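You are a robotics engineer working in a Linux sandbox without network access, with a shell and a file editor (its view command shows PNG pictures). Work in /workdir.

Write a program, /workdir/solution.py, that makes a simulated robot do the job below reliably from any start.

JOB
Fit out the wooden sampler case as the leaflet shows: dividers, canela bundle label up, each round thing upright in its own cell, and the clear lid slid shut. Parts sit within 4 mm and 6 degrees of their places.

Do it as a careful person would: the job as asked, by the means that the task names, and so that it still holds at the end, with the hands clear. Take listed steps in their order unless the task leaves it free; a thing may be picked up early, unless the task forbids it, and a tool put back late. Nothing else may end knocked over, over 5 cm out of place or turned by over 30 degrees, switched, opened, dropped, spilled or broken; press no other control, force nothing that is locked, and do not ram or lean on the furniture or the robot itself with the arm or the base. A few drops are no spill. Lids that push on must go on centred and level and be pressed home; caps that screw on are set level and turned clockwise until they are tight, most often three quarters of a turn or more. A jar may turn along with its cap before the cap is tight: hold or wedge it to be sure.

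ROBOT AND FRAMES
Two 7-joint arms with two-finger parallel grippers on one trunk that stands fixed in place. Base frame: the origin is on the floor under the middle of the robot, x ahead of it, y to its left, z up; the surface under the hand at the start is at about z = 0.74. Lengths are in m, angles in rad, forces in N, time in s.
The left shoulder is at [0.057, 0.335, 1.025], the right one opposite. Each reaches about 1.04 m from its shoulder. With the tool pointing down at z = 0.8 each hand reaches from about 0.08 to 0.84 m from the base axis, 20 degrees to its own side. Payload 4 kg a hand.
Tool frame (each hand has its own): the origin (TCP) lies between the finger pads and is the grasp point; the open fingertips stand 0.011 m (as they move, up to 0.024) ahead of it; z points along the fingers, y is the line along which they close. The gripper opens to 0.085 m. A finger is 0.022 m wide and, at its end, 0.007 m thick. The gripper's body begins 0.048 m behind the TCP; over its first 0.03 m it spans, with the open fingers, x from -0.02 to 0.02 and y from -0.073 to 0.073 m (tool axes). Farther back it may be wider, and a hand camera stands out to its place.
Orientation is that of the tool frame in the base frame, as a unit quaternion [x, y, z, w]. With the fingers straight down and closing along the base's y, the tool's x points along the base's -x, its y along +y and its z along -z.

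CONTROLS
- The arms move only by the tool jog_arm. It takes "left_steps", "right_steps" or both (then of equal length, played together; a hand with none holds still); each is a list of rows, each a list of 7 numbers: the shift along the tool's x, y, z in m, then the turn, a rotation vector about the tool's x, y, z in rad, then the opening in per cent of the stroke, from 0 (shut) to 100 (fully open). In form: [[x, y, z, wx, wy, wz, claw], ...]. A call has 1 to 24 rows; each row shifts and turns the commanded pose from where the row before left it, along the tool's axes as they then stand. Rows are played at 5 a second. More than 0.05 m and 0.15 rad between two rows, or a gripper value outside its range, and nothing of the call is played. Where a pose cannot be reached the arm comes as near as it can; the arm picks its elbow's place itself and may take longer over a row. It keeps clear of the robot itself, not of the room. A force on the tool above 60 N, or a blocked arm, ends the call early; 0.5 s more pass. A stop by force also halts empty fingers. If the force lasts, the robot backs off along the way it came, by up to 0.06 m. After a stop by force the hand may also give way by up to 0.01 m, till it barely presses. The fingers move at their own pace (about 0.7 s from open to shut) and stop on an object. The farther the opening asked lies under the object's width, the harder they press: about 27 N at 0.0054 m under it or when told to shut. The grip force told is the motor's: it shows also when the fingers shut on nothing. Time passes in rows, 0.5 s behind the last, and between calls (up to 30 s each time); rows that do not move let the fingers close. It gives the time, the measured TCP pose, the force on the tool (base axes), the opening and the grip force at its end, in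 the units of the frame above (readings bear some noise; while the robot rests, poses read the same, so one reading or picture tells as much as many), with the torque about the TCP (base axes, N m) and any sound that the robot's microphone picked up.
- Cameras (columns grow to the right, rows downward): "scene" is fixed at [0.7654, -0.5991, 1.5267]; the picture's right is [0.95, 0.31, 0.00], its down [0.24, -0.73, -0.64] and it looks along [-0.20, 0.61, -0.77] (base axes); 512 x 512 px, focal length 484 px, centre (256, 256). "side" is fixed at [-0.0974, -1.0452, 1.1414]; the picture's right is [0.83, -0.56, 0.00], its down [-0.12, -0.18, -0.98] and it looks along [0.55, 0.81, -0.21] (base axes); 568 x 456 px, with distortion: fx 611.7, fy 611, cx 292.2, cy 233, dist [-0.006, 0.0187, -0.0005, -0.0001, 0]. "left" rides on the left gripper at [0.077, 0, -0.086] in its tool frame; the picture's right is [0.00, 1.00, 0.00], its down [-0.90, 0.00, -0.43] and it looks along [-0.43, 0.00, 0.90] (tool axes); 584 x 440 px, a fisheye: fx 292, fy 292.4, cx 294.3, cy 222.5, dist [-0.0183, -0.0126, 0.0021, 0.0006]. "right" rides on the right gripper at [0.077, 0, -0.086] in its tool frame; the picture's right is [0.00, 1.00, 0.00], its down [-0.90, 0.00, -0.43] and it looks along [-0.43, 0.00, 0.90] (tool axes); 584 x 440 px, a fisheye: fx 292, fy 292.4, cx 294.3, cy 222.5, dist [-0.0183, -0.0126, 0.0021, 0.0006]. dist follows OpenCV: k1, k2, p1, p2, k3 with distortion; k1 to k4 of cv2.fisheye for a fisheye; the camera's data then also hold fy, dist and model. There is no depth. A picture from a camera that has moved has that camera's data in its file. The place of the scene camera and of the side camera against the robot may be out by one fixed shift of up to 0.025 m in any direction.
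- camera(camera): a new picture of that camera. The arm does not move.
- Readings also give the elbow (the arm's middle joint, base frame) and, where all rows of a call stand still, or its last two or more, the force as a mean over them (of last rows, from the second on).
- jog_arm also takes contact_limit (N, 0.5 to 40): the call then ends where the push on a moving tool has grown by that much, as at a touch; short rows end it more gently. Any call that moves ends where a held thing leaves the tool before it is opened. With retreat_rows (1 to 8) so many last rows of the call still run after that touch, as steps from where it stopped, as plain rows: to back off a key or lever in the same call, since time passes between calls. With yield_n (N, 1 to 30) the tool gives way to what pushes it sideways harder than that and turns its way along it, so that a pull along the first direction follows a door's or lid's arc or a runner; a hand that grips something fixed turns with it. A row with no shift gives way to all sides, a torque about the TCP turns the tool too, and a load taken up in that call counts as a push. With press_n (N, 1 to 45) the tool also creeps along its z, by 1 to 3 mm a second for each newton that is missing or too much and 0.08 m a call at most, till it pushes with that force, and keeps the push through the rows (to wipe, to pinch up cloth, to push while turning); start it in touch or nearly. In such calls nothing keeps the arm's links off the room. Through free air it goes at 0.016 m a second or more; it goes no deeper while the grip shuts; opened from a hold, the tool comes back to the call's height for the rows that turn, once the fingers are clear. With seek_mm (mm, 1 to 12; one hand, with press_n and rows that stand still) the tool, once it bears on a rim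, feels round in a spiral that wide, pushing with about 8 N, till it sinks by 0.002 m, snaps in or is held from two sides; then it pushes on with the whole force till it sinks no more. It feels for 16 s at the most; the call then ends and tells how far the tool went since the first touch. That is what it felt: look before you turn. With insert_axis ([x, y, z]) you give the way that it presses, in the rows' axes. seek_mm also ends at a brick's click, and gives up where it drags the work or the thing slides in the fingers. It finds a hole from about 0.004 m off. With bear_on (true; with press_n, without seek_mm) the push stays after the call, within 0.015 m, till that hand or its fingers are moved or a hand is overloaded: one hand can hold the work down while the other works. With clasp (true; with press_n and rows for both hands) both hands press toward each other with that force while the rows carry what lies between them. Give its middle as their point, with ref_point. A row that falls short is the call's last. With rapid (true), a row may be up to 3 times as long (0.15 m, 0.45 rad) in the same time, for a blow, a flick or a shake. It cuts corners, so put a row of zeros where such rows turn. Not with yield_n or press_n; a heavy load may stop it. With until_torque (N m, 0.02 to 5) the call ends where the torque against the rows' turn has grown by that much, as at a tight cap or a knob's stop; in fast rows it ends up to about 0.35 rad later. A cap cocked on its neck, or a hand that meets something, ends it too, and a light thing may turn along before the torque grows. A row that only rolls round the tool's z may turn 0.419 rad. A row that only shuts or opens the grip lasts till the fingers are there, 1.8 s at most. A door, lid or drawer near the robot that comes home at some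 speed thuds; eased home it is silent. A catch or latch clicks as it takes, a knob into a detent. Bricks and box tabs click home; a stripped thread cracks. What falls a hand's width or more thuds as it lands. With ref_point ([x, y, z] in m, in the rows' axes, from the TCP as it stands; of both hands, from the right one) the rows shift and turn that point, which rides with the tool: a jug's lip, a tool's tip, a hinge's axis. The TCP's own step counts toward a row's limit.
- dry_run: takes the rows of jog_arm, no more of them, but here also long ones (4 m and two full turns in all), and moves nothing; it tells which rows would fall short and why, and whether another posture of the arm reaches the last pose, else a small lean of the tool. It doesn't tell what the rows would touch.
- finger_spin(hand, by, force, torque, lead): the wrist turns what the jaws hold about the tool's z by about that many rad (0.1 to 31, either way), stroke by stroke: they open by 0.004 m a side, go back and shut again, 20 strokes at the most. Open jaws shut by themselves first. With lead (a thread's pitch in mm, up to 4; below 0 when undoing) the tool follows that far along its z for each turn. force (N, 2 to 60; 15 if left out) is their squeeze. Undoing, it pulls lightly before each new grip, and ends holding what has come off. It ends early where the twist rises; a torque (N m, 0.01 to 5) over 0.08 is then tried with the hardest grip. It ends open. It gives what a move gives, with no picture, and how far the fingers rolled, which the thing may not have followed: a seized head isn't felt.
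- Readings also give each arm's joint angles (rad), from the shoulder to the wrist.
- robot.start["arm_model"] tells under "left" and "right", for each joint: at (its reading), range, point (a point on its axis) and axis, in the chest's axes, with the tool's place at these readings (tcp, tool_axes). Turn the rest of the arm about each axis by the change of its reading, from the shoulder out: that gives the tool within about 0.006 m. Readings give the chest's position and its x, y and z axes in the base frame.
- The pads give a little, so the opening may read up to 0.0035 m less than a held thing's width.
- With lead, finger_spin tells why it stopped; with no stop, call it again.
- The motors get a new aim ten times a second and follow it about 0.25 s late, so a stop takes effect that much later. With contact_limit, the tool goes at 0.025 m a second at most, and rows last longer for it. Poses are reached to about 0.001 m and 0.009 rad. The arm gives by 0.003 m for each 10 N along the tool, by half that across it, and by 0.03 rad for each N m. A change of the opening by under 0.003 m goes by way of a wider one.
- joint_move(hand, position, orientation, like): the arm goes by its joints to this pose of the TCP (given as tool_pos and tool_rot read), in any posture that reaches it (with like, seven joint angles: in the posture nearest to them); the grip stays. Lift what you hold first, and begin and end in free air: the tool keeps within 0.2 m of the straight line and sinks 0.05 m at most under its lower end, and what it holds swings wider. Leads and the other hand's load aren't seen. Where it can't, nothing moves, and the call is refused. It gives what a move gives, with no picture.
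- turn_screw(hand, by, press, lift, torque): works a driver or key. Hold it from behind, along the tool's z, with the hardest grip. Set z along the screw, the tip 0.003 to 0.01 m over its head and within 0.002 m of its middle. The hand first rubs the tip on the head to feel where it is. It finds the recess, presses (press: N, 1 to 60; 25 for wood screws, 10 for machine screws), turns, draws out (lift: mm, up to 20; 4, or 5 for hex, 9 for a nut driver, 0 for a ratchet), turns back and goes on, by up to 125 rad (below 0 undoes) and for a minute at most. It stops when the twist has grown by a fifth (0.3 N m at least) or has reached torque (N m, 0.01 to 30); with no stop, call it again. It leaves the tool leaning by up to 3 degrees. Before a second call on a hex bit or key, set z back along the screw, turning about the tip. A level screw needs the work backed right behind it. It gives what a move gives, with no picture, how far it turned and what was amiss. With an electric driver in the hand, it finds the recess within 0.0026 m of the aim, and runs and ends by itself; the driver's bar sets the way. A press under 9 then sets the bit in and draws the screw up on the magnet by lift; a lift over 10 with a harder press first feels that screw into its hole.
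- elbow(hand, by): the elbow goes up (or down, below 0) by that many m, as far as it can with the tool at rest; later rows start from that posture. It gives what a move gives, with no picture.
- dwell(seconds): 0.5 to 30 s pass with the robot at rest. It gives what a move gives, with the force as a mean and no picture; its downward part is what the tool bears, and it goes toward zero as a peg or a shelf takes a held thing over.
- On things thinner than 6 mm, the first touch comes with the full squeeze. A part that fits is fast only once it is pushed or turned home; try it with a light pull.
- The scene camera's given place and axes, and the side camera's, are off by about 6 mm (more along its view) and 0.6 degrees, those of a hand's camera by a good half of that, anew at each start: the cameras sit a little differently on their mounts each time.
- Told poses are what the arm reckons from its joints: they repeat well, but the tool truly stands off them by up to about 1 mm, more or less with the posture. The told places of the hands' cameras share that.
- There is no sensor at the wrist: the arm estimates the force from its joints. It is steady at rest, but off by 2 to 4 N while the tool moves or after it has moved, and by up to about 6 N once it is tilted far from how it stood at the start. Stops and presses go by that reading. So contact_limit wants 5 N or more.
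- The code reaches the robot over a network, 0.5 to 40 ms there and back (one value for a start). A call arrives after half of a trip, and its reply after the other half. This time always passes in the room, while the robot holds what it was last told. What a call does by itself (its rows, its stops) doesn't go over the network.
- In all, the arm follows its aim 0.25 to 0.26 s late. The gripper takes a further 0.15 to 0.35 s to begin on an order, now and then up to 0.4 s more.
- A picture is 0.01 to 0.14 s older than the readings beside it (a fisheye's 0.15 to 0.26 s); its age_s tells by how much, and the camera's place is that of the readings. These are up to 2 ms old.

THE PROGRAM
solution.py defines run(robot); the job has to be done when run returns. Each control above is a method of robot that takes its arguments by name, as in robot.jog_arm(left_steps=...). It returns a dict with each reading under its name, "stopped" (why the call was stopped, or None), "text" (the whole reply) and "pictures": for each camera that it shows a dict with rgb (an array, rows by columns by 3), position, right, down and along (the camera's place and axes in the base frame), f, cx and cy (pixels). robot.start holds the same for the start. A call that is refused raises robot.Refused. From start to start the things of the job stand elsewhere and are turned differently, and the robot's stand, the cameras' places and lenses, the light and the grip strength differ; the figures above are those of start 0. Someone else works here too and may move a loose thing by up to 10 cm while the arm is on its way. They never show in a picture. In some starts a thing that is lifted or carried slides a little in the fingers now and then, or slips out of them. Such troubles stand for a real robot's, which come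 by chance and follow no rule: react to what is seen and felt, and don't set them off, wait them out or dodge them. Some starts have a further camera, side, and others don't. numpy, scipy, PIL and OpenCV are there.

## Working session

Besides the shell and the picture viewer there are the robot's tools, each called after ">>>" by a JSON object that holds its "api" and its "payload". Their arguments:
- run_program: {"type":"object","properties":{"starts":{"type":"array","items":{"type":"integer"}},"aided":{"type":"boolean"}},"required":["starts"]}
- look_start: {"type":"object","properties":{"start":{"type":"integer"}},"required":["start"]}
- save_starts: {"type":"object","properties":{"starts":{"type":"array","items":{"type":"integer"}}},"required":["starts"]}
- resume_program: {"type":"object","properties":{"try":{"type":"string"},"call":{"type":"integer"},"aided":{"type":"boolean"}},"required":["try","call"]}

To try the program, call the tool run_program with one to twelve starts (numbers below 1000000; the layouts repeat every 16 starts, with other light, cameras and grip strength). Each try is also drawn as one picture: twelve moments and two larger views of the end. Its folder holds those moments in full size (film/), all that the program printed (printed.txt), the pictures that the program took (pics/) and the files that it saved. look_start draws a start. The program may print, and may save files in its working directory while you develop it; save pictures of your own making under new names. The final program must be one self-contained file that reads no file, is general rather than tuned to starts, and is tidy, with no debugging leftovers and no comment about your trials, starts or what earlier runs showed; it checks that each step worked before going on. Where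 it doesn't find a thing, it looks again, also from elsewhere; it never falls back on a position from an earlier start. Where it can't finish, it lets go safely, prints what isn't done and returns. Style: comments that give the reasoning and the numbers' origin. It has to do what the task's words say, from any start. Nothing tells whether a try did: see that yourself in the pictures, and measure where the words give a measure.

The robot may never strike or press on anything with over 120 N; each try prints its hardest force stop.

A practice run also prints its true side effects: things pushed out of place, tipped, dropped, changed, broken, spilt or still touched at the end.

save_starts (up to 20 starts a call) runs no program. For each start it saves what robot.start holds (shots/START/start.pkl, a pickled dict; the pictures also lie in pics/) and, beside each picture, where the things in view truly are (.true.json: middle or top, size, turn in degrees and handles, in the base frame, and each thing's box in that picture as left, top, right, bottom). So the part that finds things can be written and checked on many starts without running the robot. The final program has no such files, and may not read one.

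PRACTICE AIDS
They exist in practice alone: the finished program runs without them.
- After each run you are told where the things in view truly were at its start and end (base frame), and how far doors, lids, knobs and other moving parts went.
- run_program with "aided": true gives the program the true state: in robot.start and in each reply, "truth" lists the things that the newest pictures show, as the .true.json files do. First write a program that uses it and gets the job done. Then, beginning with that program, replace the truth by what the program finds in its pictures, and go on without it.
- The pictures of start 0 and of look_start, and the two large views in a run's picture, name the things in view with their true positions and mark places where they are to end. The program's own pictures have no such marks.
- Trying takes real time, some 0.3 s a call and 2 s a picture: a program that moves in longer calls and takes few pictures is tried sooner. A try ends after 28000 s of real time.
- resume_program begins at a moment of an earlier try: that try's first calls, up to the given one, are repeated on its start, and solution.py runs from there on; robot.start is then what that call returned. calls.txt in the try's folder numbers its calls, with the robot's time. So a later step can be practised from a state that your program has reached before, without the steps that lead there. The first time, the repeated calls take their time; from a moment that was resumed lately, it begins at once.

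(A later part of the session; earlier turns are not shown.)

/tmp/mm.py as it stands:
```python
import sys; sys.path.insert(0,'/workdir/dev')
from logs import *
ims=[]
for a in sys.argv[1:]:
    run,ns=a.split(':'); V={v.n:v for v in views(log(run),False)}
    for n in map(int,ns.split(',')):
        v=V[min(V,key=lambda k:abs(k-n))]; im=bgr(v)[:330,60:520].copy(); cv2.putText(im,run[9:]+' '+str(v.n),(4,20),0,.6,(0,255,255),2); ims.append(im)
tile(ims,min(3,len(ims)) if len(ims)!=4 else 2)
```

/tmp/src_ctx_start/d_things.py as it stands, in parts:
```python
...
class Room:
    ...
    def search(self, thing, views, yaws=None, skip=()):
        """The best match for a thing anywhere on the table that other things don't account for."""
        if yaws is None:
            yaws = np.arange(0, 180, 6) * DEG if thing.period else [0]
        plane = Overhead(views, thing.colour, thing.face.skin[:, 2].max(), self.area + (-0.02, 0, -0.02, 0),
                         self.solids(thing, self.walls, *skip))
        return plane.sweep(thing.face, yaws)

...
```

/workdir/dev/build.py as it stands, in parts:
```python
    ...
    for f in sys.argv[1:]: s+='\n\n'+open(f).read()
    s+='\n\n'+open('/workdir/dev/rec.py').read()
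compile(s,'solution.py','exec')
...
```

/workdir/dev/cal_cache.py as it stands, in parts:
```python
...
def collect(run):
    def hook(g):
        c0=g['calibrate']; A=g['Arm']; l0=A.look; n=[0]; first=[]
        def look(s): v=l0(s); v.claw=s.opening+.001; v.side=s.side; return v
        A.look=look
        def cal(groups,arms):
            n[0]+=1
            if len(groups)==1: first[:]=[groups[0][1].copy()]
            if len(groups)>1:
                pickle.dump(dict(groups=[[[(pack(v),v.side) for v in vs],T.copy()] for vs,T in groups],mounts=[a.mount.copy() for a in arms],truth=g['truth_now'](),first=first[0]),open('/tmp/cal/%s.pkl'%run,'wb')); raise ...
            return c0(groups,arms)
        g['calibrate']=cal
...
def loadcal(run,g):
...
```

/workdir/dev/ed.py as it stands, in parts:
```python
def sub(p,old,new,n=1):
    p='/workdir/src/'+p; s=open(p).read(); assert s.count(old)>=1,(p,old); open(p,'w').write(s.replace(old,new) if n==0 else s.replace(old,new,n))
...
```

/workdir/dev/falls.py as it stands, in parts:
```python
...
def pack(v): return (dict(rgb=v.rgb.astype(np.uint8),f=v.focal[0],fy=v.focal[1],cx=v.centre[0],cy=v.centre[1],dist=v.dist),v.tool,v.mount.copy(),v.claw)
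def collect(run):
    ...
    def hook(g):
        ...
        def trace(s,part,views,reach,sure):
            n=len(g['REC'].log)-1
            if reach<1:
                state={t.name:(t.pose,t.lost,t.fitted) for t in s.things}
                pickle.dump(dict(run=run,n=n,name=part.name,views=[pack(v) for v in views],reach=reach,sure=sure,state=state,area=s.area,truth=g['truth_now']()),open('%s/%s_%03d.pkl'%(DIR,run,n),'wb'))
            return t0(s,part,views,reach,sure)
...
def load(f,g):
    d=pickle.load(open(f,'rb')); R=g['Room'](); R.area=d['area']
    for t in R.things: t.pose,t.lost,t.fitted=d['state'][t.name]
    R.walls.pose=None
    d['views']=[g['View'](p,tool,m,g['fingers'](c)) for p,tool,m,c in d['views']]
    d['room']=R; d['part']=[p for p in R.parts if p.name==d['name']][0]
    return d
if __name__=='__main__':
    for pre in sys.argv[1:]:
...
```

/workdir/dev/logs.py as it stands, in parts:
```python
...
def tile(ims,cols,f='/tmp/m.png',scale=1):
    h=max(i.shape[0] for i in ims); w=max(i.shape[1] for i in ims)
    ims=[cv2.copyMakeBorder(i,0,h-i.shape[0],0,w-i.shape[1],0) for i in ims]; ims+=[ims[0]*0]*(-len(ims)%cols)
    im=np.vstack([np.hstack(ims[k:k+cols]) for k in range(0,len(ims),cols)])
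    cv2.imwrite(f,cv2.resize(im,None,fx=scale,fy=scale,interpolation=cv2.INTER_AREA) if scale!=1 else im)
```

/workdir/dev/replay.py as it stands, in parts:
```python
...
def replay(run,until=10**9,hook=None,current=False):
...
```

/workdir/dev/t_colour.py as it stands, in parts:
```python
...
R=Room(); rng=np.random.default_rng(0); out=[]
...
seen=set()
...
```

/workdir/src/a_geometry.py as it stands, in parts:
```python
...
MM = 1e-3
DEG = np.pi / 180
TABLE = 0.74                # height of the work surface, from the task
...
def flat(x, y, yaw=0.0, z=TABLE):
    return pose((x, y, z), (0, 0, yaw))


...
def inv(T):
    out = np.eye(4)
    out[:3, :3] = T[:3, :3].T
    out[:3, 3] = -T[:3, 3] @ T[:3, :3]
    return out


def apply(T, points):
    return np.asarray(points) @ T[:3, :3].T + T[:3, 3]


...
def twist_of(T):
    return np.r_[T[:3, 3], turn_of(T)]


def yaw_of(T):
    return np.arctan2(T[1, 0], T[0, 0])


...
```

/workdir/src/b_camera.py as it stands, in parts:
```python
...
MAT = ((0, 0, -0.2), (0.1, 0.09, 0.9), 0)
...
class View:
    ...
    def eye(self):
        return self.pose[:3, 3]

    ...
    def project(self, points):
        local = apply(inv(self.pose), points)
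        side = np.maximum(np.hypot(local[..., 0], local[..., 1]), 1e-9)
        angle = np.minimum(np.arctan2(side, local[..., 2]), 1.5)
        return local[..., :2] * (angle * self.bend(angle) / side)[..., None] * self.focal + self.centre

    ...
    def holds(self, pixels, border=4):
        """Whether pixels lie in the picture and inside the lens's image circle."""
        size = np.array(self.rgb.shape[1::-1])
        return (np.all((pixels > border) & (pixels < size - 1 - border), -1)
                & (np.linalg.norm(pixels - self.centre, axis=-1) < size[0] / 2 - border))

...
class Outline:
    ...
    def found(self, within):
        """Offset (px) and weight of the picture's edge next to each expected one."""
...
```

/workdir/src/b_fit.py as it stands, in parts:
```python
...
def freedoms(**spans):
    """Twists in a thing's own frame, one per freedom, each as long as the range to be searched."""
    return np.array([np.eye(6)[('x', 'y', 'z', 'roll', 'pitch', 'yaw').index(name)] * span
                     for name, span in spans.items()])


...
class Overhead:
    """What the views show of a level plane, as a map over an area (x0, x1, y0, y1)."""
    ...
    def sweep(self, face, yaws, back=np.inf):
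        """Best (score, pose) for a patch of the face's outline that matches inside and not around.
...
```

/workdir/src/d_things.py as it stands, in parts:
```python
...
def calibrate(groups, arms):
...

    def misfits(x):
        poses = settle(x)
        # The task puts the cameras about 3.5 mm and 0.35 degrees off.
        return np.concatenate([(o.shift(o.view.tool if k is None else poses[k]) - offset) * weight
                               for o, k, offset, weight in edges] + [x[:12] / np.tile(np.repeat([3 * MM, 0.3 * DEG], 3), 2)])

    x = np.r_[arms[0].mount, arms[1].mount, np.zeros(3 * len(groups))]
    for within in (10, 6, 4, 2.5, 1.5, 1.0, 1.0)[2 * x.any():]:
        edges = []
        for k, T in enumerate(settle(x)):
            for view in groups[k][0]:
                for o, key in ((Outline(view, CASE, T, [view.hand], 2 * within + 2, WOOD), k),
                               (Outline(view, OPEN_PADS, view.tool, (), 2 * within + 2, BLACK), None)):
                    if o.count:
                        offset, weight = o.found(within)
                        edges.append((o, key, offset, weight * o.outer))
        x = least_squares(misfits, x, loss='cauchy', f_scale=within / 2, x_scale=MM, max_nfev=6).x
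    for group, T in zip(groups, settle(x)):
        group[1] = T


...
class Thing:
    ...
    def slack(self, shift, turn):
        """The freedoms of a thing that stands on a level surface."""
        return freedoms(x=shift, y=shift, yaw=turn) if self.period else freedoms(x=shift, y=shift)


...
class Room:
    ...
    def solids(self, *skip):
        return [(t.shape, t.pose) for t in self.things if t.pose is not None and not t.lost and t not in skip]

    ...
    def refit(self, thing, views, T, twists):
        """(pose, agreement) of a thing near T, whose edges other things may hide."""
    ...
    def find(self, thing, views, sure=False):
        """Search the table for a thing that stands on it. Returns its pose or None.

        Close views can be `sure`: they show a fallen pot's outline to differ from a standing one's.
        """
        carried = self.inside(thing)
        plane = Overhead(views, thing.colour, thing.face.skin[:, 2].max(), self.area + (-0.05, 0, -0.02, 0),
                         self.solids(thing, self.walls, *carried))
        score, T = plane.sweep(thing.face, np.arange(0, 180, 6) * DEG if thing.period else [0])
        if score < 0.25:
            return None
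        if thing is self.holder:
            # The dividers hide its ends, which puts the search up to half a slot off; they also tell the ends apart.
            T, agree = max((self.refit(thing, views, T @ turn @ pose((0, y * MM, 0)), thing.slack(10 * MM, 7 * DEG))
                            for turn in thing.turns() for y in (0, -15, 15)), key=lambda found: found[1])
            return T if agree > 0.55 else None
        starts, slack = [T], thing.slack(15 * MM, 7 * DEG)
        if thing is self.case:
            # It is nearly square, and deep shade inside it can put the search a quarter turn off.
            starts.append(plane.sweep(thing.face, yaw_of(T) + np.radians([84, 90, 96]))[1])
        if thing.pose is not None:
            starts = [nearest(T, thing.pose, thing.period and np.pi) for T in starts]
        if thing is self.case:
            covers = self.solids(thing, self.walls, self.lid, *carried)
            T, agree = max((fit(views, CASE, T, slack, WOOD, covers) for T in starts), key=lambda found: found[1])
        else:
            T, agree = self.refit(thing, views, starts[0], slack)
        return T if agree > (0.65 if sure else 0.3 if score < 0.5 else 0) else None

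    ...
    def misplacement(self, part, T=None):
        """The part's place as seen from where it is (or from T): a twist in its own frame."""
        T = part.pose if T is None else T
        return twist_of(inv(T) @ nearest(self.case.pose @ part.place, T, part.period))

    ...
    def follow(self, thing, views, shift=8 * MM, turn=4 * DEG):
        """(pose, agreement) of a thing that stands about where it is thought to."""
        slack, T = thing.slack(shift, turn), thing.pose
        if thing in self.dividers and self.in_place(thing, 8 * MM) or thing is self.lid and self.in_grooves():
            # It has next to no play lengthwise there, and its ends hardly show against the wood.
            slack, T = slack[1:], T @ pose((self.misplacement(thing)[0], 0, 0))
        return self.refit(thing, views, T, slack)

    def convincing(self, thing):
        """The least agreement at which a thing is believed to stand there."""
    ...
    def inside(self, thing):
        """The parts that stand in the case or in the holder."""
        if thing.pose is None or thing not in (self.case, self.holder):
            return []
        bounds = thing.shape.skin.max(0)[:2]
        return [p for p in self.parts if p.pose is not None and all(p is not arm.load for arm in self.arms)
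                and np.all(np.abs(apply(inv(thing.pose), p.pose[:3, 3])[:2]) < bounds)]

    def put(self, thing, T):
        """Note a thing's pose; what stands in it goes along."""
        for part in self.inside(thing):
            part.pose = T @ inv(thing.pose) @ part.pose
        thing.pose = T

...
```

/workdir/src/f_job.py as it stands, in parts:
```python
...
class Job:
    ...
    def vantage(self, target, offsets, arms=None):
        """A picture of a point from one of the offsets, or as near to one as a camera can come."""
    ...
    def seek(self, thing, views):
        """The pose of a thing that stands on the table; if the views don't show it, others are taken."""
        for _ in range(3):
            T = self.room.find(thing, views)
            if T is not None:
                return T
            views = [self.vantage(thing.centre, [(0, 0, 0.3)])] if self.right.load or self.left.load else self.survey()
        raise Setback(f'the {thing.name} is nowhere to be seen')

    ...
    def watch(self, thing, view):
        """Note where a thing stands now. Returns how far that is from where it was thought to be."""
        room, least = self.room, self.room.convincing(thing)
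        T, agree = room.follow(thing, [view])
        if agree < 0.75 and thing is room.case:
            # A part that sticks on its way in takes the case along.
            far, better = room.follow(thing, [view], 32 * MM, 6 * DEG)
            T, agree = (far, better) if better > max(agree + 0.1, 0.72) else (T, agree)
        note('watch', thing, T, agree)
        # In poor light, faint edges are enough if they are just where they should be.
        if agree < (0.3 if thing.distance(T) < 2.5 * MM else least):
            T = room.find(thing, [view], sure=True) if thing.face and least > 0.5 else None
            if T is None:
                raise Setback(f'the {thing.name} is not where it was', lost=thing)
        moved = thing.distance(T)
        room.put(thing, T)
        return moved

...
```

```bash
cd /workdir/dev; cat > /tmp/t7.py <<'E'
import sys; sys.path.insert(0,'/workdir/dev')
from cal_cache import *
g=lib()
groups,arms,d=loadcal('027_start135',g); g['calibrate'](groups,arms)
print([t for t in d['truth'] if 'case' in t['name']][0]['centre'],[np.round(T[:3,3],4) for _,T in groups])
ims=[]
for vs,T in groups:
    for v in vs:
        if v.side!='right': continue
        o=g['Outline'](v,g['CASE'],T,[v.hand],6,g['WOOD']); off,w=o.found(3); p=o.points*1e3
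        line=''
        for n,m in (('L',p[:,0]<-101),('R',p[:,0]>101),('F',p[:,1]<-83),('B',p[:,1]>83)):
            for z,mm in (('t',p[:,2]>40),('b',p[:,2]<2)):
                k=m&mm&o.outer
                if k.sum()>3: line+=' %s%s %.2f(%.2f)'%(n,z,np.median(off[k]),off[k].std())
        print(line,v.focal,v.centre,v.dist)
        U,a=g['fit']([v],g['CASE'],T,g['freedoms'](x=.003,y=.003,z=.006,yaw=.01),g['WOOD'],(),False); print('   ',g['twist_of'](inv(T)@U)*np.repeat([1e3,57],3),a)
        o=g['Outline'](v,g['OPEN_PADS'],v.tool,(),6,g['BLACK']); off,w=o.found(3); p=o.points*1e3
        print('    pads',[(s,n,round(np.median(off[k]),2)) for s in(-1,1) for n,m in (('tip',p[:,2]>10.5),('near',(p[:,0]>10)&(p[:,2]<7)),('far',(p[:,0]<-10)&(p[:,2]<7))) if (k:=m&(p[:,1]*s>0)&o.outer).sum()>2])
        last=v
im=cv2.resize(bgr(last),None,fx=5,fy=5,interpolation=cv2.INTER_CUBIC)
for shape,P,cov,col in ((g['CASE'],groups[1][1],[last.hand],(255,0,255)),(g['OPEN_PADS'],last.tool,(),(0,255,255))):
    o=g['Outline'](last,shape,P,cov)
    for p in o.pixels: cv2.circle(im,tuple(np.int32(((p+.5)*5-.5)*16)),20,col,-1,cv2.LINE_AA,4)
tile([im[250:650,550:1150],im[200:600,1800:2400],im[1250:1650,650:1250],im[1250:1650,1750:2350]],2)
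E
python3 /tmp/t7.py
```

```text
[0.545, 0.013, 0.768] [array([0.546, 0.013, 0.74 ]), array([0.546, 0.015, 0.74 ]), array([0.545, 0.014, 0.74 ])]
 Lt 0.15(0.46) Rt -0.25(0.29) Rb -0.27(0.22) Ft -0.31(0.02) Fb -0.25(0.99) Bt -0.25(0.25) [292.  292.4] [294.3 222.5] [-0.018 -0.013  0.002  0.001]
    [-0.327 -0.255 -0.318  0.     0.    -0.185] 0.9258130411594963
    pads [(-1, 'tip', np.float64(0.18)), (-1, 'far', np.float64(0.04)), (1, 'tip', np.float64(0.42)), (1, 'far', np.float64(-0.18))]
 Rt -0.56(0.42) Rb -0.13(1.21) Ft -0.12(0.37) Bt -0.30(0.44) [292.  292.4] [294.3 222.5] [-0.018 -0.013  0.002  0.001]
    [ 0.131  0.22  -0.404  0.     0.    -0.119] 0.8262734234614192
    pads [(-1, 'tip', np.float64(0.18)), (-1, 'far', np.float64(0.0)), (1, 'tip', np.float64(0.52)), (1, 'far', np.float64(0.07))]
 Lt 0.75(0.53) Rt -0.40(0.38) Ft -0.01(0.53) Bt -0.58(0.54) Bb 0.03(0.51) [292.  292.4] [294.3 222.5] [-0.018 -0.013  0.002  0.001]
    [-0.805  0.047  0.132  0.     0.    -0.013] 0.8915336035869338
    pads [(-1, 'tip', np.float64(0.23)), (-1, 'far', np.float64(0.42)), (1, 'tip', np.float64(0.59)), (1, 'far', np.float64(0.34))]
 Lt 0.12(0.23) Rt 2.12(0.48) Ft 0.38(0.22) Bt 0.14(0.42) [292.  292.4] [294.3 222.5] [-0.018 -0.013  0.002  0.001]
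    [ 0.601  0.11   1.053  0.     0.    -0.117] 0.966515468857666
    pads [(-1, 'tip', np.float64(0.21)), (-1, 'far', np.float64(0.06)), (1, 'tip', np.float64(0.59)), (1, 'far', np.float64(0.02))]
```

View /tmp/m.png

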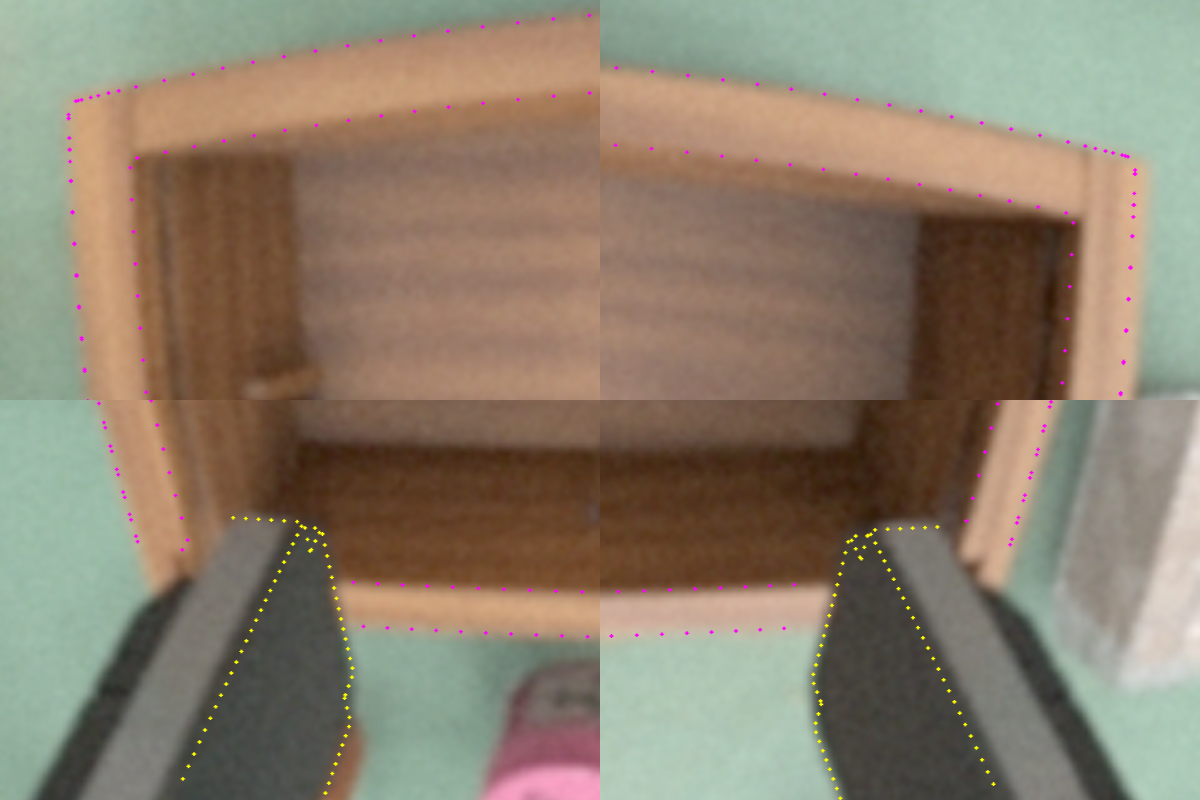

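```bash
cd /workdir/dev; cat > /tmp/e7.py <<'E'
import sys; sys.path.insert(0,'/workdir/dev')
from ed import *
sub('d_things.py',"(10, 6, 4, 2.5, 1.5, 1.0, 1.0)[2 * x.any():]:","(10, 6, 4, 2.5, 1.5, 1.0)[2 * x.any():]:")
sub('d_things.py','''        return self.refit(thing, views, T, slack)

''','''        T, agree = self.refit(thing, views, T, slack)
        if thing is self.case:
            # The arm's height is out by up to 1 mm, which from close by makes the case seem 2 px too wide.
            T, agree = self.refit(thing, views, T, freedoms(x=2 * MM, y=2 * MM, z=1.5 * MM, yaw=0.5 * DEG))
            T[2, 3] = TABLE
        return T, agree

''')
sub('d_things.py','''        plane = Overhead(views, thing.colour, thing.face.skin[:, 2].max(), self.area + (-0.05, 0, -0.02, 0),
                         self.solids(thing, self.walls, *carried))
''','''        # What is in the case hides its wood, so it is then known by the mat that it hides.
        filled = thing is self.case and len(carried) > 0
        plane = Overhead(views, MAT if filled else thing.colour, thing.face.skin[:, 2].max(), self.area + (-0.05, 0, -0.02, 0),
                         self.solids(thing, self.walls, *carried, *(arm.load for arm in self.arms if arm.load is self.lid)))
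        plane.match = plane.seen - plane.match if filled else plane.match
''')
sub('d_things.py','''            starts.append(plane.sweep(thing.face, yaw_of(T) + np.radians([84, 90, 96]))[1])
''','''            starts += [plane.sweep(thing.face, yaw_of(T) + np.radians([84, 90, 96]))[1], *[thing.pose] * filled]
''')
sub('f_job.py','''        for _ in range(3):
            T = self.room.find(thing, views)
            if T is not None:
                return T
            views = [self.vantage(thing.centre, [(0, 0, 0.3)])] if''','''        for aside in (-0.08, 0.08, 0):
            T = self.room.find(thing, views)
            if T is not None:
                return T
            views = [self.vantage(thing.centre, [(0, aside, 0.3)])] if''')
E
python3 /tmp/e7.py
cat > watch_cache.py <<'E'
"""caches the views at which the case was watched"""
from falls import *
os.makedirs('/tmp/watch',exist_ok=True)
def collect(run):
    def hook(g):
        A=g['Arm']; l0=A.look; J=g['Job']; w0=J.watch; seen=set(); f0=g['Room'].find
        def look(s): v=l0(s); v.claw=s.opening+.001; v.n=len(g['REC'].log)-1; v.truth=g['truth_now'](); return v
        A.look=look
        def dump(R,view,kind):
            state={t.name:(t.pose,t.lost,t.fitted) for t in R.things}
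            pickle.dump(dict(run=run,n=view.n,name='lid',kind=kind,load=[a.load and a.load.name for a in R.arms],views=[pack(view)],state=state,area=R.area,truth=view.truth),open('/tmp/watch/%s_%03d.pkl'%(run,view.n),'wb'))
        def watch(s,thing,view):
            if thing is s.room.case and view.n not in seen: seen.add(view.n); dump(s.room,view,'watch')
            return w0(s,thing,view)
        def find(s,thing,views,sure=False):
            if thing is s.case and len(views)==1 and views[0].n not in seen and views[0].n<510: dump(s,views[0],'find')
            return f0(s,thing,views,sure)
        J.watch=watch; g['Room'].find=find
    with contextlib.redirect_stdout(io.StringIO()): replay(run,hook=hook)
def loadw(f,g):
    d=load(f,g); R=d['room']
    class A: pass
    R.arms=[A(),A()]
    for a,n in zip(R.arms,d['load']): a.load=n and [p for p in R.parts if p.name==n][0]
    return d
if __name__=='__main__':
    for r in sys.argv[1:]: collect(r)
E
(python3 watch_cache.py 027_start135 024_start120 &  python3 watch_cache.py 024_start122 024_start123 024_start124; wait); ls /tmp/watch | wc -l
cat > t_watch.py <<'E'
from watch_cache import *
g=lib(); import collections
S=collections.defaultdict(list); k,n=map(int,sys.argv[1].split('/'))
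for f in sorted(glob.glob('/tmp/watch/*.pkl'))[k::n]:
    d=loadw(f,g); R=d['room']; c=R.case; t=[t for t in d['truth'] if 'case' in t['name']]
    if not t: continue
    err=lambda T:np.nan if T is None else np.linalg.norm(T[:2,3]-t[0]['centre'][:2])*1e3
    A,a=R.refit(c,d['views'],c.pose,c.slack(.008,4*DEG)); B,b=R.follow(c,d['views'])
    P=c.pose; R.put(c,P@flat(.05,-.04,.3,0)); F=R.find(c,d['views']); R.put(c,P)
    lid='lid' in d['load']
    S[d['run'],lid].append((a,b,err(A),err(B),err(F)<4))
    if b<.7 or not err(F)<4 or d['kind']=='find': print(f[11:-4],d['kind'],len(R.inside(c)),d['load'],'%.2f %.2f err %.1f %.1f find %.1f'%(a,b,err(A),err(B),err(F)))
for k,v in S.items(): print(k,len(v),np.mean(v,0),np.min(v,0)[:2],np.max(v,0)[2:4])
E
python3 t_watch.py 0/2 > /tmp/o1 & python3 t_watch.py 1/2 > /tmp/o2; wait; cat /tmp/o1 /tmp/o2
```

```text
232
024_start120_024 watch 0 [None, None] 0.83 0.83 err 9.7 9.7 find 9.8
024_start120_049 watch 0 ['canela bundle', None] 0.97 0.97 err 0.9 0.9 find 32.1
024_start120_216 watch 8 [None, 'champa tub'] 0.97 0.97 err 0.6 0.6 find nan
024_start120_251 watch 10 [None, 'pino tub'] 0.97 0.97 err 0.6 0.6 find nan
024_start120_287 watch 11 ['lid', None] 0.64 0.64 err 0.4 0.5 find 74.4
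024_start122_212 watch 8 [None, 'champa tub'] 0.93 0.93 err 0.2 0.2 find nan
024_start122_284 watch 11 [None, 'lid'] 0.72 0.71 err 0.6 0.5 find 58.5
024_start122_288 watch 11 [None, 'lid'] 0.75 0.75 err 0.6 0.6 find 23.3
024_start123_058 find 0 [None, None] 0.96 1.00 err 1.9 2.4 find 2.0
024_start123_153 watch 3 [None, None] 0.83 1.00 err 1.7 1.4 find 60.9
024_start123_207 watch 5 [None, 'copal tin'] 0.87 0.87 err 1.0 1.0 find 75.3
024_start123_243 watch 7 [None, 'rosa tin'] 0.96 0.95 err 0.8 1.6 find 26.3
024_start123_260 watch 8 ['champa tub', None] 0.94 0.94 err 0.2 0.2 find 63.6
024_start123_268 watch 9 [None, None] 0.93 0.94 err 0.0 0.0 find nan
024_start123_295 watch 10 [None, 'pino tub'] 0.72 1.00 err 0.6 1.6 find 35.9
024_start123_333 watch 11 [None, 'lid'] 0.66 0.63 err 1.4 1.5 find 69.5
024_start124_043 watch 0 ['canela bundle', None] 0.98 0.98 err 0.2 0.1 find 50.3
024_start124_077 watch 1 [None, 'plain long divider'] 0.97 0.98 err 0.4 0.4 find 36.1
024_start124_224 watch 8 [None, 'champa tub'] 0.95 0.95 err 0.3 0.3 find nan
024_start124_259 watch 10 ['pino tub', None] 0.91 0.92 err 0.8 0.8 find nan
024_start124_320 watch 11 ['lid', None] 0.67 0.69 err 0.6 0.6 find 0.7
024_start124_337 watch 11 ['lid', None] 0.76 0.81 err 2.0 1.8 find 6.2
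027_start135_169 watch 2 [None, None] 0.72 0.99 err 2.6 1.5 find 21.0
027_start135_184 watch 2 [None, 'slotted long divider'] 1.00 1.00 err 0.4 0.4 find 74.7
027_start135_330 watch 7 [None, None] 0.98 0.98 err 2.0 2.4 find 506.9
027_start135_446 watch 10 [None, 'pino tub'] 0.96 0.96 err 0.8 0.7 find nan
027_start135_500 watch 11 ['lid', None] 0.46 0.65 err 5.0 2.2 find 22.7
027_start135_504 find 11 ['lid', None] 0.82 0.82 err 2.6 2.6 find 2.9
('024_start120', False) 20 [0.965 0.963 0.992 0.977 0.8  ] [0.829 0.829] [9.667 9.666]
('024_start120', True) 2 [0.7   0.698 0.519 0.541 0.5  ] [0.638 0.635] [0.595 0.595]
('024_start122', False) 19 [0.952 0.951 0.556 0.559 0.947] [0.763 0.758] [2.061 2.014]
('024_start122', True) 2 [0.734 0.731 0.616 0.553 0.   ] [0.716 0.71 ] [0.63  0.603]
('024_start123', False) 21 [0.891 0.96  0.918 1.001 0.714] [0.717 0.848] [1.87  2.415]
('024_start123', True) 2 [0.759 0.747 1.094 1.166 0.5  ] [0.655 0.631] [1.373 1.518]
('024_start124', False) 22 [0.949 0.954 0.408 0.401 0.818] [0.82  0.817] [0.828 0.768]
('024_start124', True) 2 [0.719 0.751 1.32  1.214 0.5  ] [0.674 0.692] [2.005 1.838]
('027_start135', False) 24 [0.896 0.945 1.323 1.226 0.833] [0.711 0.741] [3.43  2.557]
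('027_start135', True) 2 [0.639 0.731 3.787 2.429 0.5  ] [0.46  0.646] [5.015 2.64 ]
024_start120_027 watch 0 [None, None] 0.74 0.75 err 8.1 8.1 find 10.4
024_start120_052 watch 0 ['canela bundle', None] 0.99 1.00 err 0.8 0.8 find 37.0
024_start120_082 watch 1 [None, 'plain long divider'] 1.00 1.00 err 0.3 0.3 find 62.7
024_start120_211 watch 8 [None, 'champa tub'] 0.98 0.98 err 0.8 0.8 find 224.3
024_start120_223 watch 9 [None, None] 0.98 0.98 err 0.5 0.5 find 62.5
024_start120_235 watch 9 [None, 'clay burner'] 0.89 0.89 err 0.2 0.2 find 30.0
024_start120_248 watch 10 [None, 'pino tub'] 0.99 0.99 err 0.3 0.3 find 224.5
024_start120_256 watch 11 [None, None] 0.97 0.97 err 0.7 0.7 find 218.1
024_start120_293 watch 11 ['lid', None] 0.69 0.70 err 0.5 0.5 find 70.5
024_start122_044 watch 0 ['canela bundle', None] 1.00 1.00 err 0.3 0.4 find 25.8
024_start122_074 watch 1 [None, 'plain long divider'] 1.00 1.00 err 0.4 0.4 find 23.6
024_start122_209 watch 8 [None, 'champa tub'] 0.92 0.92 err 0.1 0.0 find nan
024_start122_216 watch 9 [None, None] 0.93 0.93 err 0.5 0.5 find 90.0
024_start122_232 watch 9 [None, 'clay burner'] 1.00 1.00 err 0.6 0.6 find 42.8
024_start122_286 watch 11 [None, 'lid'] 0.72 0.72 err 0.5 0.4 find 6.1
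024_start123_027 watch 0 [None, None] 0.58 0.76 err 0.8 1.9 find 27.5
024_start123_056 watch 0 [None, None] 0.72 0.76 err 8.6 6.9 find 8.7
024_start123_068 watch 0 ['canela bundle', None] 0.99 0.99 err 0.5 0.4 find 27.3
024_start123_113 watch 2 [None, None] 0.78 0.84 err 0.5 0.5 find 59.4
024_start123_186 watch 4 [None, 'right short divider'] 0.78 0.98 err 0.4 0.8 find 21.8
024_start123_211 watch 6 [None, None] 0.90 0.90 err 1.1 1.2 find 70.7
024_start123_264 watch 8 ['champa tub', None] 0.92 0.92 err 0.2 0.2 find nan
024_start123_300 watch 10 [None, 'pino tub'] 0.91 0.99 err 0.6 1.2 find 35.0
024_start123_329 watch 11 [None, 'lid'] 0.60 0.58 err 0.4 1.2 find 96.0
024_start123_338 watch 11 [None, 'lid'] 0.71 0.70 err 0.5 0.8 find 39.7
024_start124_039 watch 0 ['canela bundle', None] 0.98 0.98 err 0.1 0.1 find 35.9
024_start124_098 watch 2 [None, 'slotted long divider'] 0.99 0.99 err 0.4 0.4 find 57.8
024_start124_220 watch 8 [None, 'champa tub'] 0.97 0.97 err 0.3 0.3 find nan
024_start124_228 watch 9 [None, None] 0.96 0.96 err 0.1 0.1 find nan
024_start124_240 watch 9 [None, 'clay burner'] 0.85 0.86 err 0.4 0.4 find 25.7
024_start124_254 watch 10 ['pino tub', None] 0.98 0.98 err 0.7 0.7 find 35.0
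024_start124_263 watch 11 [None, None] 0.96 0.96 err 0.9 0.9 find nan
024_start124_334 watch 11 ['lid', None] 0.68 0.70 err 0.6 0.6 find 30.6
027_start135_025 watch 0 [None, None] 0.54 0.85 err 2.9 2.5 find 38.1
027_start135_077 watch 0 ['canela bundle', None] 0.98 0.99 err 1.4 1.4 find 14.5
027_start135_162 watch 1 ['plain long divider', None] 0.93 0.99 err 1.6 1.4 find 19.7
027_start135_252 watch 5 ['copal tin', None] 0.69 0.73 err 1.6 1.5 find 51.7
027_start135_306 watch 8 [None, None] 0.99 0.99 err 1.4 3.5 find 73.9
027_start135_361 watch 8 [None, None] 0.81 0.81 err 2.2 2.0 find 36.6
027_start135_438 watch 10 [None, 'pino tub'] 0.98 0.98 err 0.6 0.6 find 288.3
027_start135_450 watch 11 [None, None] 0.97 0.97 err 0.5 0.4 find nan
027_start135_468 watch 12 [None, None] 0.73 0.72 err 2.1 2.3 find 492.3
027_start135_502 find 11 ['lid', None] 0.83 0.83 err 1.9 2.1 find 2.4
027_start135_506 find 11 ['lid', None] 0.82 0.82 err 2.5 2.6 find 2.9
('024_start120', False) 20 [0.964 0.965 0.914 0.9   0.6  ] [0.745 0.748] [8.08  8.143]
('024_start120', True) 2 [0.735 0.738 0.669 0.607 0.5  ] [0.693 0.695] [0.879 0.748]
('024_start122', False) 19 [0.958 0.958 0.491 0.495 0.737] [0.862 0.85 ] [1.33  1.348]
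('024_start122', True) 2 [0.75  0.749 0.521 0.559 0.5  ] [0.719 0.717] [0.571 0.691]
('024_start123', False) 20 [0.868 0.937 1.235 1.313 0.6  ] [0.576 0.755] [8.588 6.905]
('024_start123', True) 2 [0.651 0.638 0.438 1.006 0.   ] [0.596 0.581] [0.459 1.203]
('024_start124', False) 22 [0.957 0.957 0.395 0.407 0.682] [0.796 0.799] [0.946 0.951]
('024_start124', True) 2 [0.71  0.724 0.439 0.486 0.5  ] [0.682 0.696] [0.627 0.56 ]
('027_start135', False) 25 [0.89  0.936 1.177 1.207 0.64 ] [0.545 0.72 ] [2.949 3.52 ]
('027_start135', True) 2 [0.822 0.823 2.242 2.357 1.   ] [0.819 0.819] [2.541 2.627]
```

```bash
cd /workdir/dev; cat > t_watch.py <<'E'
from watch_cache import *
g=lib(); import collections
k,n=map(int,sys.argv[1].split('/')); f0=g['fit']; last=[]
def fit(*a,**k): r=f0(*a,**k); last.append(r[1]); return r
g['fit']=fit; ok=[]
for f in sorted(glob.glob('/tmp/watch/*.pkl'))[k::n]:
    d=loadw(f,g); R=d['room']; c=R.case; t=[t for t in d['truth'] if 'case' in t['name']]; v=d['views'][0]
    if not t: continue
    P=c.pose; B,b=R.follow(c,d['views'])
    err=lambda T:np.nan if T is None else np.linalg.norm(T[:2,3]-B[:2,3])*1e3
    R.put(c,P@flat(.05,-.04,.3,0)); last.clear(); F=R.find(c,d['views']); R.put(c,P)
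    h=v.eye[2]-TABLE; inview=v.holds(v.project(apply(P,g['CASE'].skin))).mean()
    if err(F)<3: ok.append(max(last))
    elif h>.22 or max(last+[0])>.5: print(f[11:-4],len(R.inside(c)),d['load'],'h %.2f in %.2f find %.1f agree %.2f'%(h,inview,err(F),max(last+[0])))
print(len(ok),np.sort(ok)[:12])
E
python3 t_watch.py 0/2 > /tmp/o1 & python3 t_watch.py 1/2 > /tmp/o2; wait; cat /tmp/o1 /tmp/o2
```

```text
024_start120_049 0 ['canela bundle', None] h 0.20 in 1.00 find 31.2 agree 0.63
024_start123_153 3 [None, None] h 0.17 in 1.00 find 62.3 agree 0.57
024_start123_207 5 [None, 'copal tin'] h 0.17 in 0.91 find 76.3 agree 0.60
024_start123_260 8 ['champa tub', None] h 0.23 in 0.91 find 63.7 agree 0.41
024_start123_295 10 [None, 'pino tub'] h 0.19 in 0.71 find 35.4 agree 0.77
024_start123_333 11 [None, 'lid'] h 0.17 in 0.74 find 69.3 agree 0.71
027_start135_184 2 [None, 'slotted long divider'] h 0.16 in 1.00 find 75.1 agree 0.78
027_start135_330 7 [None, None] h 0.28 in 0.24 find 508.3 agree 0.20
027_start135_500 11 ['lid', None] h 0.19 in 0.95 find 22.5 agree 0.60
92 [0.615 0.619 0.619 0.632 0.678 0.686 0.717 0.732 0.734 0.782 0.799 0.81 ]
024_start120_052 0 ['canela bundle', None] h 0.16 in 0.99 find 36.3 agree 0.92
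024_start120_082 1 [None, 'plain long divider'] h 0.16 in 1.00 find 62.6 agree 0.76
024_start120_211 8 [None, 'champa tub'] h 0.23 in 0.92 find 223.6 agree 0.31
024_start120_235 9 [None, 'clay burner'] h 0.16 in 1.00 find 30.1 agree 0.52
024_start120_248 10 [None, 'pino tub'] h 0.23 in 0.92 find 224.2 agree 0.30
024_start122_044 0 ['canela bundle', None] h 0.16 in 0.99 find 26.0 agree 0.97
024_start122_074 1 [None, 'plain long divider'] h 0.15 in 0.99 find 24.0 agree 0.95
024_start122_209 8 [None, 'champa tub'] h 0.23 in 0.92 find nan agree 0.16
024_start122_232 9 [None, 'clay burner'] h 0.13 in 0.66 find 42.4 agree 0.65
024_start123_027 0 [None, None] h 0.21 in 0.94 find 26.0 agree 0.55
024_start123_068 0 ['canela bundle', None] h 0.20 in 1.00 find 27.7 agree 0.68
024_start123_186 4 [None, 'right short divider'] h 0.15 in 0.92 find 21.2 agree 0.56
024_start123_211 6 [None, None] h 0.19 in 0.96 find 71.9 agree 0.50
024_start123_329 11 [None, 'lid'] h 0.17 in 0.61 find 95.0 agree 0.63
024_start123_338 11 [None, 'lid'] h 0.17 in 0.86 find 39.7 agree 0.63
024_start124_039 0 ['canela bundle', None] h 0.20 in 1.00 find 35.9 agree 0.63
024_start124_098 2 [None, 'slotted long divider'] h 0.15 in 1.00 find 58.0 agree 0.88
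024_start124_220 8 [None, 'champa tub'] h 0.23 in 0.92 find nan agree 0.20
024_start124_240 9 [None, 'clay burner'] h 0.16 in 1.00 find 25.4 agree 0.67
024_start124_254 10 ['pino tub', None] h 0.23 in 0.91 find 35.7 agree 0.59
027_start135_025 0 [None, None] h 0.21 in 1.00 find 35.7 agree 0.59
027_start135_077 0 ['canela bundle', None] h 0.15 in 0.99 find 13.8 agree 0.79
027_start135_162 1 ['plain long divider', None] h 0.15 in 0.99 find 19.3 agree 0.83
027_start135_306 8 [None, None] h 0.28 in 0.37 find 77.4 agree 0.31
027_start135_361 8 [None, None] h 0.28 in 0.46 find 38.5 agree 0.50
027_start135_438 10 [None, 'pino tub'] h 0.24 in 0.92 find 288.5 agree 0.18
027_start135_468 12 [None, None] h 0.28 in 0.45 find 494.3 agree 0.17
76 [0.606 0.623 0.626 0.654 0.681 0.708 0.72  0.733 0.742 0.775 0.779 0.785]
```

```bash
cd /workdir/dev; cat > /tmp/t8.py <<'E'
import sys; sys.path.insert(0,'/workdir/dev')
from watch_cache import *
g=lib(); ims=[]
for n in ('024_start122_044','024_start122_074','024_start120_052','024_start124_098'):
    d=loadw('/tmp/watch/%s.pkl'%n,g); R=d['room']; c=R.case; v=d['views'][0]; P=c.pose
    R.put(c,P@flat(.05,-.04,.3,0)); F=R.find(c,d['views']); R.put(c,P)
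    im=bgr(v); print(n,twist_of(inv(P)@F)*np.repeat([1e3,57],3),R.refit(c,[v],F,c.slack(.001,.002))[1])
    for T,col in ((P,(0,255,0)),(F,(255,0,255))):
        o=g['Outline'](v,g['CASE'],T,[v.hand,*R.solids(c,R.walls,R.lid)])
        for p in o.pixels: cv2.circle(im,tuple(np.int32(p*16)),12,col,-1,cv2.LINE_AA,4)
    ims.append(im)
tile(ims,2)
E
python3 /tmp/t8.py
```

```text
024_start122_044 [-25.886  -0.192   0.      0.      0.     -0.155] 0.9485662215837726
024_start122_074 [-24.333  -0.037   0.      0.      0.     -0.004] 0.8991661933844521
024_start120_052 [36.119  0.074  0.     0.     0.     0.225] 0.895671081276507
024_start124_098 [-57.765   0.02    0.      0.      0.     -0.179] 0.8598908826794573
```

View /tmp/m.png

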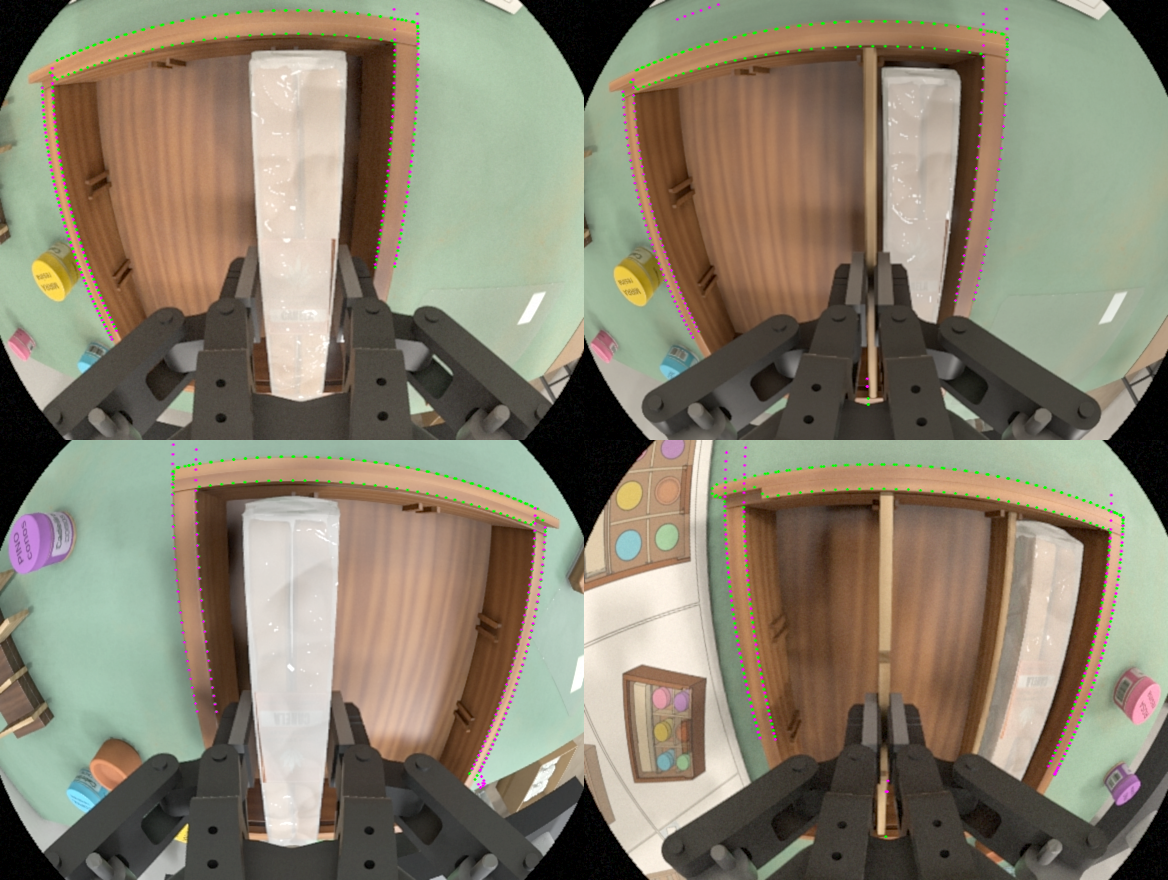

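```bash
cd /workdir/dev; cat > /tmp/e8.py <<'E'
import sys; sys.path.insert(0,'/workdir/dev')
from ed import *
sub('f_job.py','''            T = room.find(thing, [view], sure=True) if thing.face and least > 0.5 else None
''','''            # A load hides too much of the picture for a search.
            T = room.find(thing, [view], sure=True) if thing.face and least > 0.5 and not self.busy.load else None
''')
sub('d_things.py',"        return T if agree > (0.65 if sure else 0.3 if score < 0.5 else 0) else None","        return T if agree > (0.65 if sure else 0.55 if filled else 0.3 if score < 0.5 else 0) else None")
E
python3 /tmp/e8.py; awk '$1>=392 && $1<=470' ../runs/027_start134/notes.txt | cut -c1-120;  awk '$1>=145 && $1<=260' ../runs/027_start136/notes.txt | cut -c1-120; python3 /tmp/mm.py 027_start134:394,396,399 027_start136:147,149,152 027_start133:177,184,286
```

```text
392 SETBACK the rosa tin DROPPED 53
394 watch    case         0.998 d[ -0.1   0.1   0.0   0.0   0.0  -0.1] err[ -0.3   0.6   0.0] yaw    0 tilt 0/0
396 trace    rosa tin     0.253 d[  0.2 -58.4 -69.4   1.0  -2.0 -54.6] err[  0.6   1.2   0.2] yaw   25 tilt 180/2
402 trace    rosa tin     0.214 d[ -0.5  -0.2  33.6 178.2  21.8  -0.9] err[  0.2  -0.8  -0.8] yaw   38 tilt 180/179
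422 trace    rosa tin     0.138 d[238.4 129.7 -21.5 -112.2 -107.5 -66.8] err[137.3 196.1 208.4] yaw   -3 tilt 180/132
426 trace    rosa tin     0.185 d[ 10.1  16.5  35.1  -5.4 -30.6 115.6] err[144.9 -298.4 108.0] yaw  -37 tilt 180/156
426 SETBACK the rosa tin is nowhere to be seen
428 watch    case         0.966 d[ -0.4   0.3   0.0   0.0   0.0  -0.3] err[ -0.8   0.9   0.0] yaw   -0 tilt 0/0
430 trace    rosa tin     0.172 d[ 74.1 205.8  -3.8  -3.0  39.1  23.7] err[115.6 218.2 148.0] yaw   16 tilt 180/39
434 trace    rosa tin     0.146 d[ 99.5  14.1  18.7  94.7  45.8 -52.2] err[-10.4 197.9 -272.4] yaw  -31 tilt 180/96
454 trace    rosa tin     0.178 d[132.0 236.8 -32.8  24.2 -37.1  60.4] err[253.9  11.7 -186.2] yaw  -38 tilt 180/42
458 trace    rosa tin     0.299 d[ -3.5  -1.3  -8.4 145.8 -41.4   7.4] err[163.3 -227.8 186.2] yaw    8 tilt 180/133
458 located  rosa tin     0.000 d[  0.0   0.0   0.0   0.0   0.0   0.0] err[163.3 227.8 -186.2] yaw    8 tilt 180/47
458 SETBACK no hand can get at the rosa tin
462 trace    rosa tin     0.242 d[  6.8   8.6  12.3  19.3 -58.5 -13.2] err[-146.1 151.7 -260.6] yaw  -21 tilt 180/108
466 trace    rosa tin     0.290 d[ 17.5  -0.2  18.2 140.6  15.6 -72.8] err[138.2 -240.5 188.5] yaw    2 tilt 180/129
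466 located  rosa tin     0.000 d[  0.0   0.0   0.0   0.0   0.0   0.0] err[138.2 -240.5 188.5] yaw    2 tilt 180/129
466 SETBACK no hand can get at the rosa tin
470 trace    rosa tin     0.295 d[ -0.2   0.1  -1.3   3.6  -1.7  39.4] err[-37.4 -264.7 202.2] yaw  -45 tilt 180/129
145 SETBACK the left short divider DROPPED 49
147 watch    case         0.999 d[  0.4  -0.4   0.0   0.0   0.0  -0.2] err[  0.2  -0.3   0.0] yaw   -0 tilt 0/0
149 trace    left short d 0.381 d[164.3 -111.4 -24.2 -111.5 -39.6  -5.5] err[100.3 117.7 -124.1] yaw   26 tilt 32/118
153 trace    left short d 0.358 d[ 68.5  60.0   1.0   1.7   0.6 -175.1] err[-180.8 -161.8 -127.5] yaw   24 tilt 32/118
174 trace    left short d 0.639 d[491.1  49.5 -54.1 -47.4  38.6 -64.3] err[103.9 280.6 417.7] yaw   16 tilt 32/58
179 trace    left short d 0.368 d[  0.4 -13.7  -0.2   0.5   1.1 179.2] err[-98.5 -263.5 421.1] yaw   16 tilt 32/58
179 SETBACK the left short divider is nowhere to be seen
182 watch    case         0.998 d[  0.3   0.3   0.0   0.0   0.0   0.2] err[  0.5   0.0   0.0] yaw    0 tilt 0/0
184 trace    left short d 0.447 d[171.6 -102.6 -62.7  -2.6  83.2 -133.5] err[-126.6 123.7 125.1] yaw   19 tilt 32/63
189 trace    left short d 0.393 d[-94.4  16.2  23.4 -178.5 -10.3  -2.4] err[-199.6 -167.1 -127.0] yaw   24 tilt 32/119
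212 trace    left short d 0.611 d[483.2  44.5 -49.9  33.2  43.1  98.9] err[-87.9 -344.4 357.0] yaw   14 tilt 32/48
217 trace    left short d 0.374 d[  5.1  11.6  30.3  12.9 178.8  13.4] err[ 37.0 -281.5 -409.8] yaw    9 tilt 32/124
217 SETBACK the left short divider is nowhere to be seen
220 watch    case         0.999 d[ -0.2   0.2   0.0   0.0   0.0  -0.0] err[  0.3   0.2   0.0] yaw    0 tilt 0/0
222 trace    left short d 0.407 d[212.9 -91.3 -64.3 -15.6  92.4 -144.0] err[-199.6  73.3 128.0] yaw   11 tilt 32/66
227 trace    left short d 0.339 d[-74.6 -14.9  22.3 -173.5 -35.2  -4.6] err[-221.2 -166.1 -133.6] yaw   24 tilt 32/117
250 trace    left short d 0.636 d[488.1 124.2 -39.5 111.1 -76.1 -41.8] err[ 44.6 -323.8 -383.7] yaw   18 tilt 32/128
255 trace    left short d 0.429 d[  8.7  39.3  19.2   4.4 178.3  -8.6] err[-56.8 -244.2 415.3] yaw   18 tilt 32/57
255 located  left short d 0.000 d[  0.0   0.0   0.0   0.0   0.0   0.0] err[-56.8 -244.2 415.3] yaw   18 tilt 32/57
259 SETBACK the left short divider is not in the fingers
```

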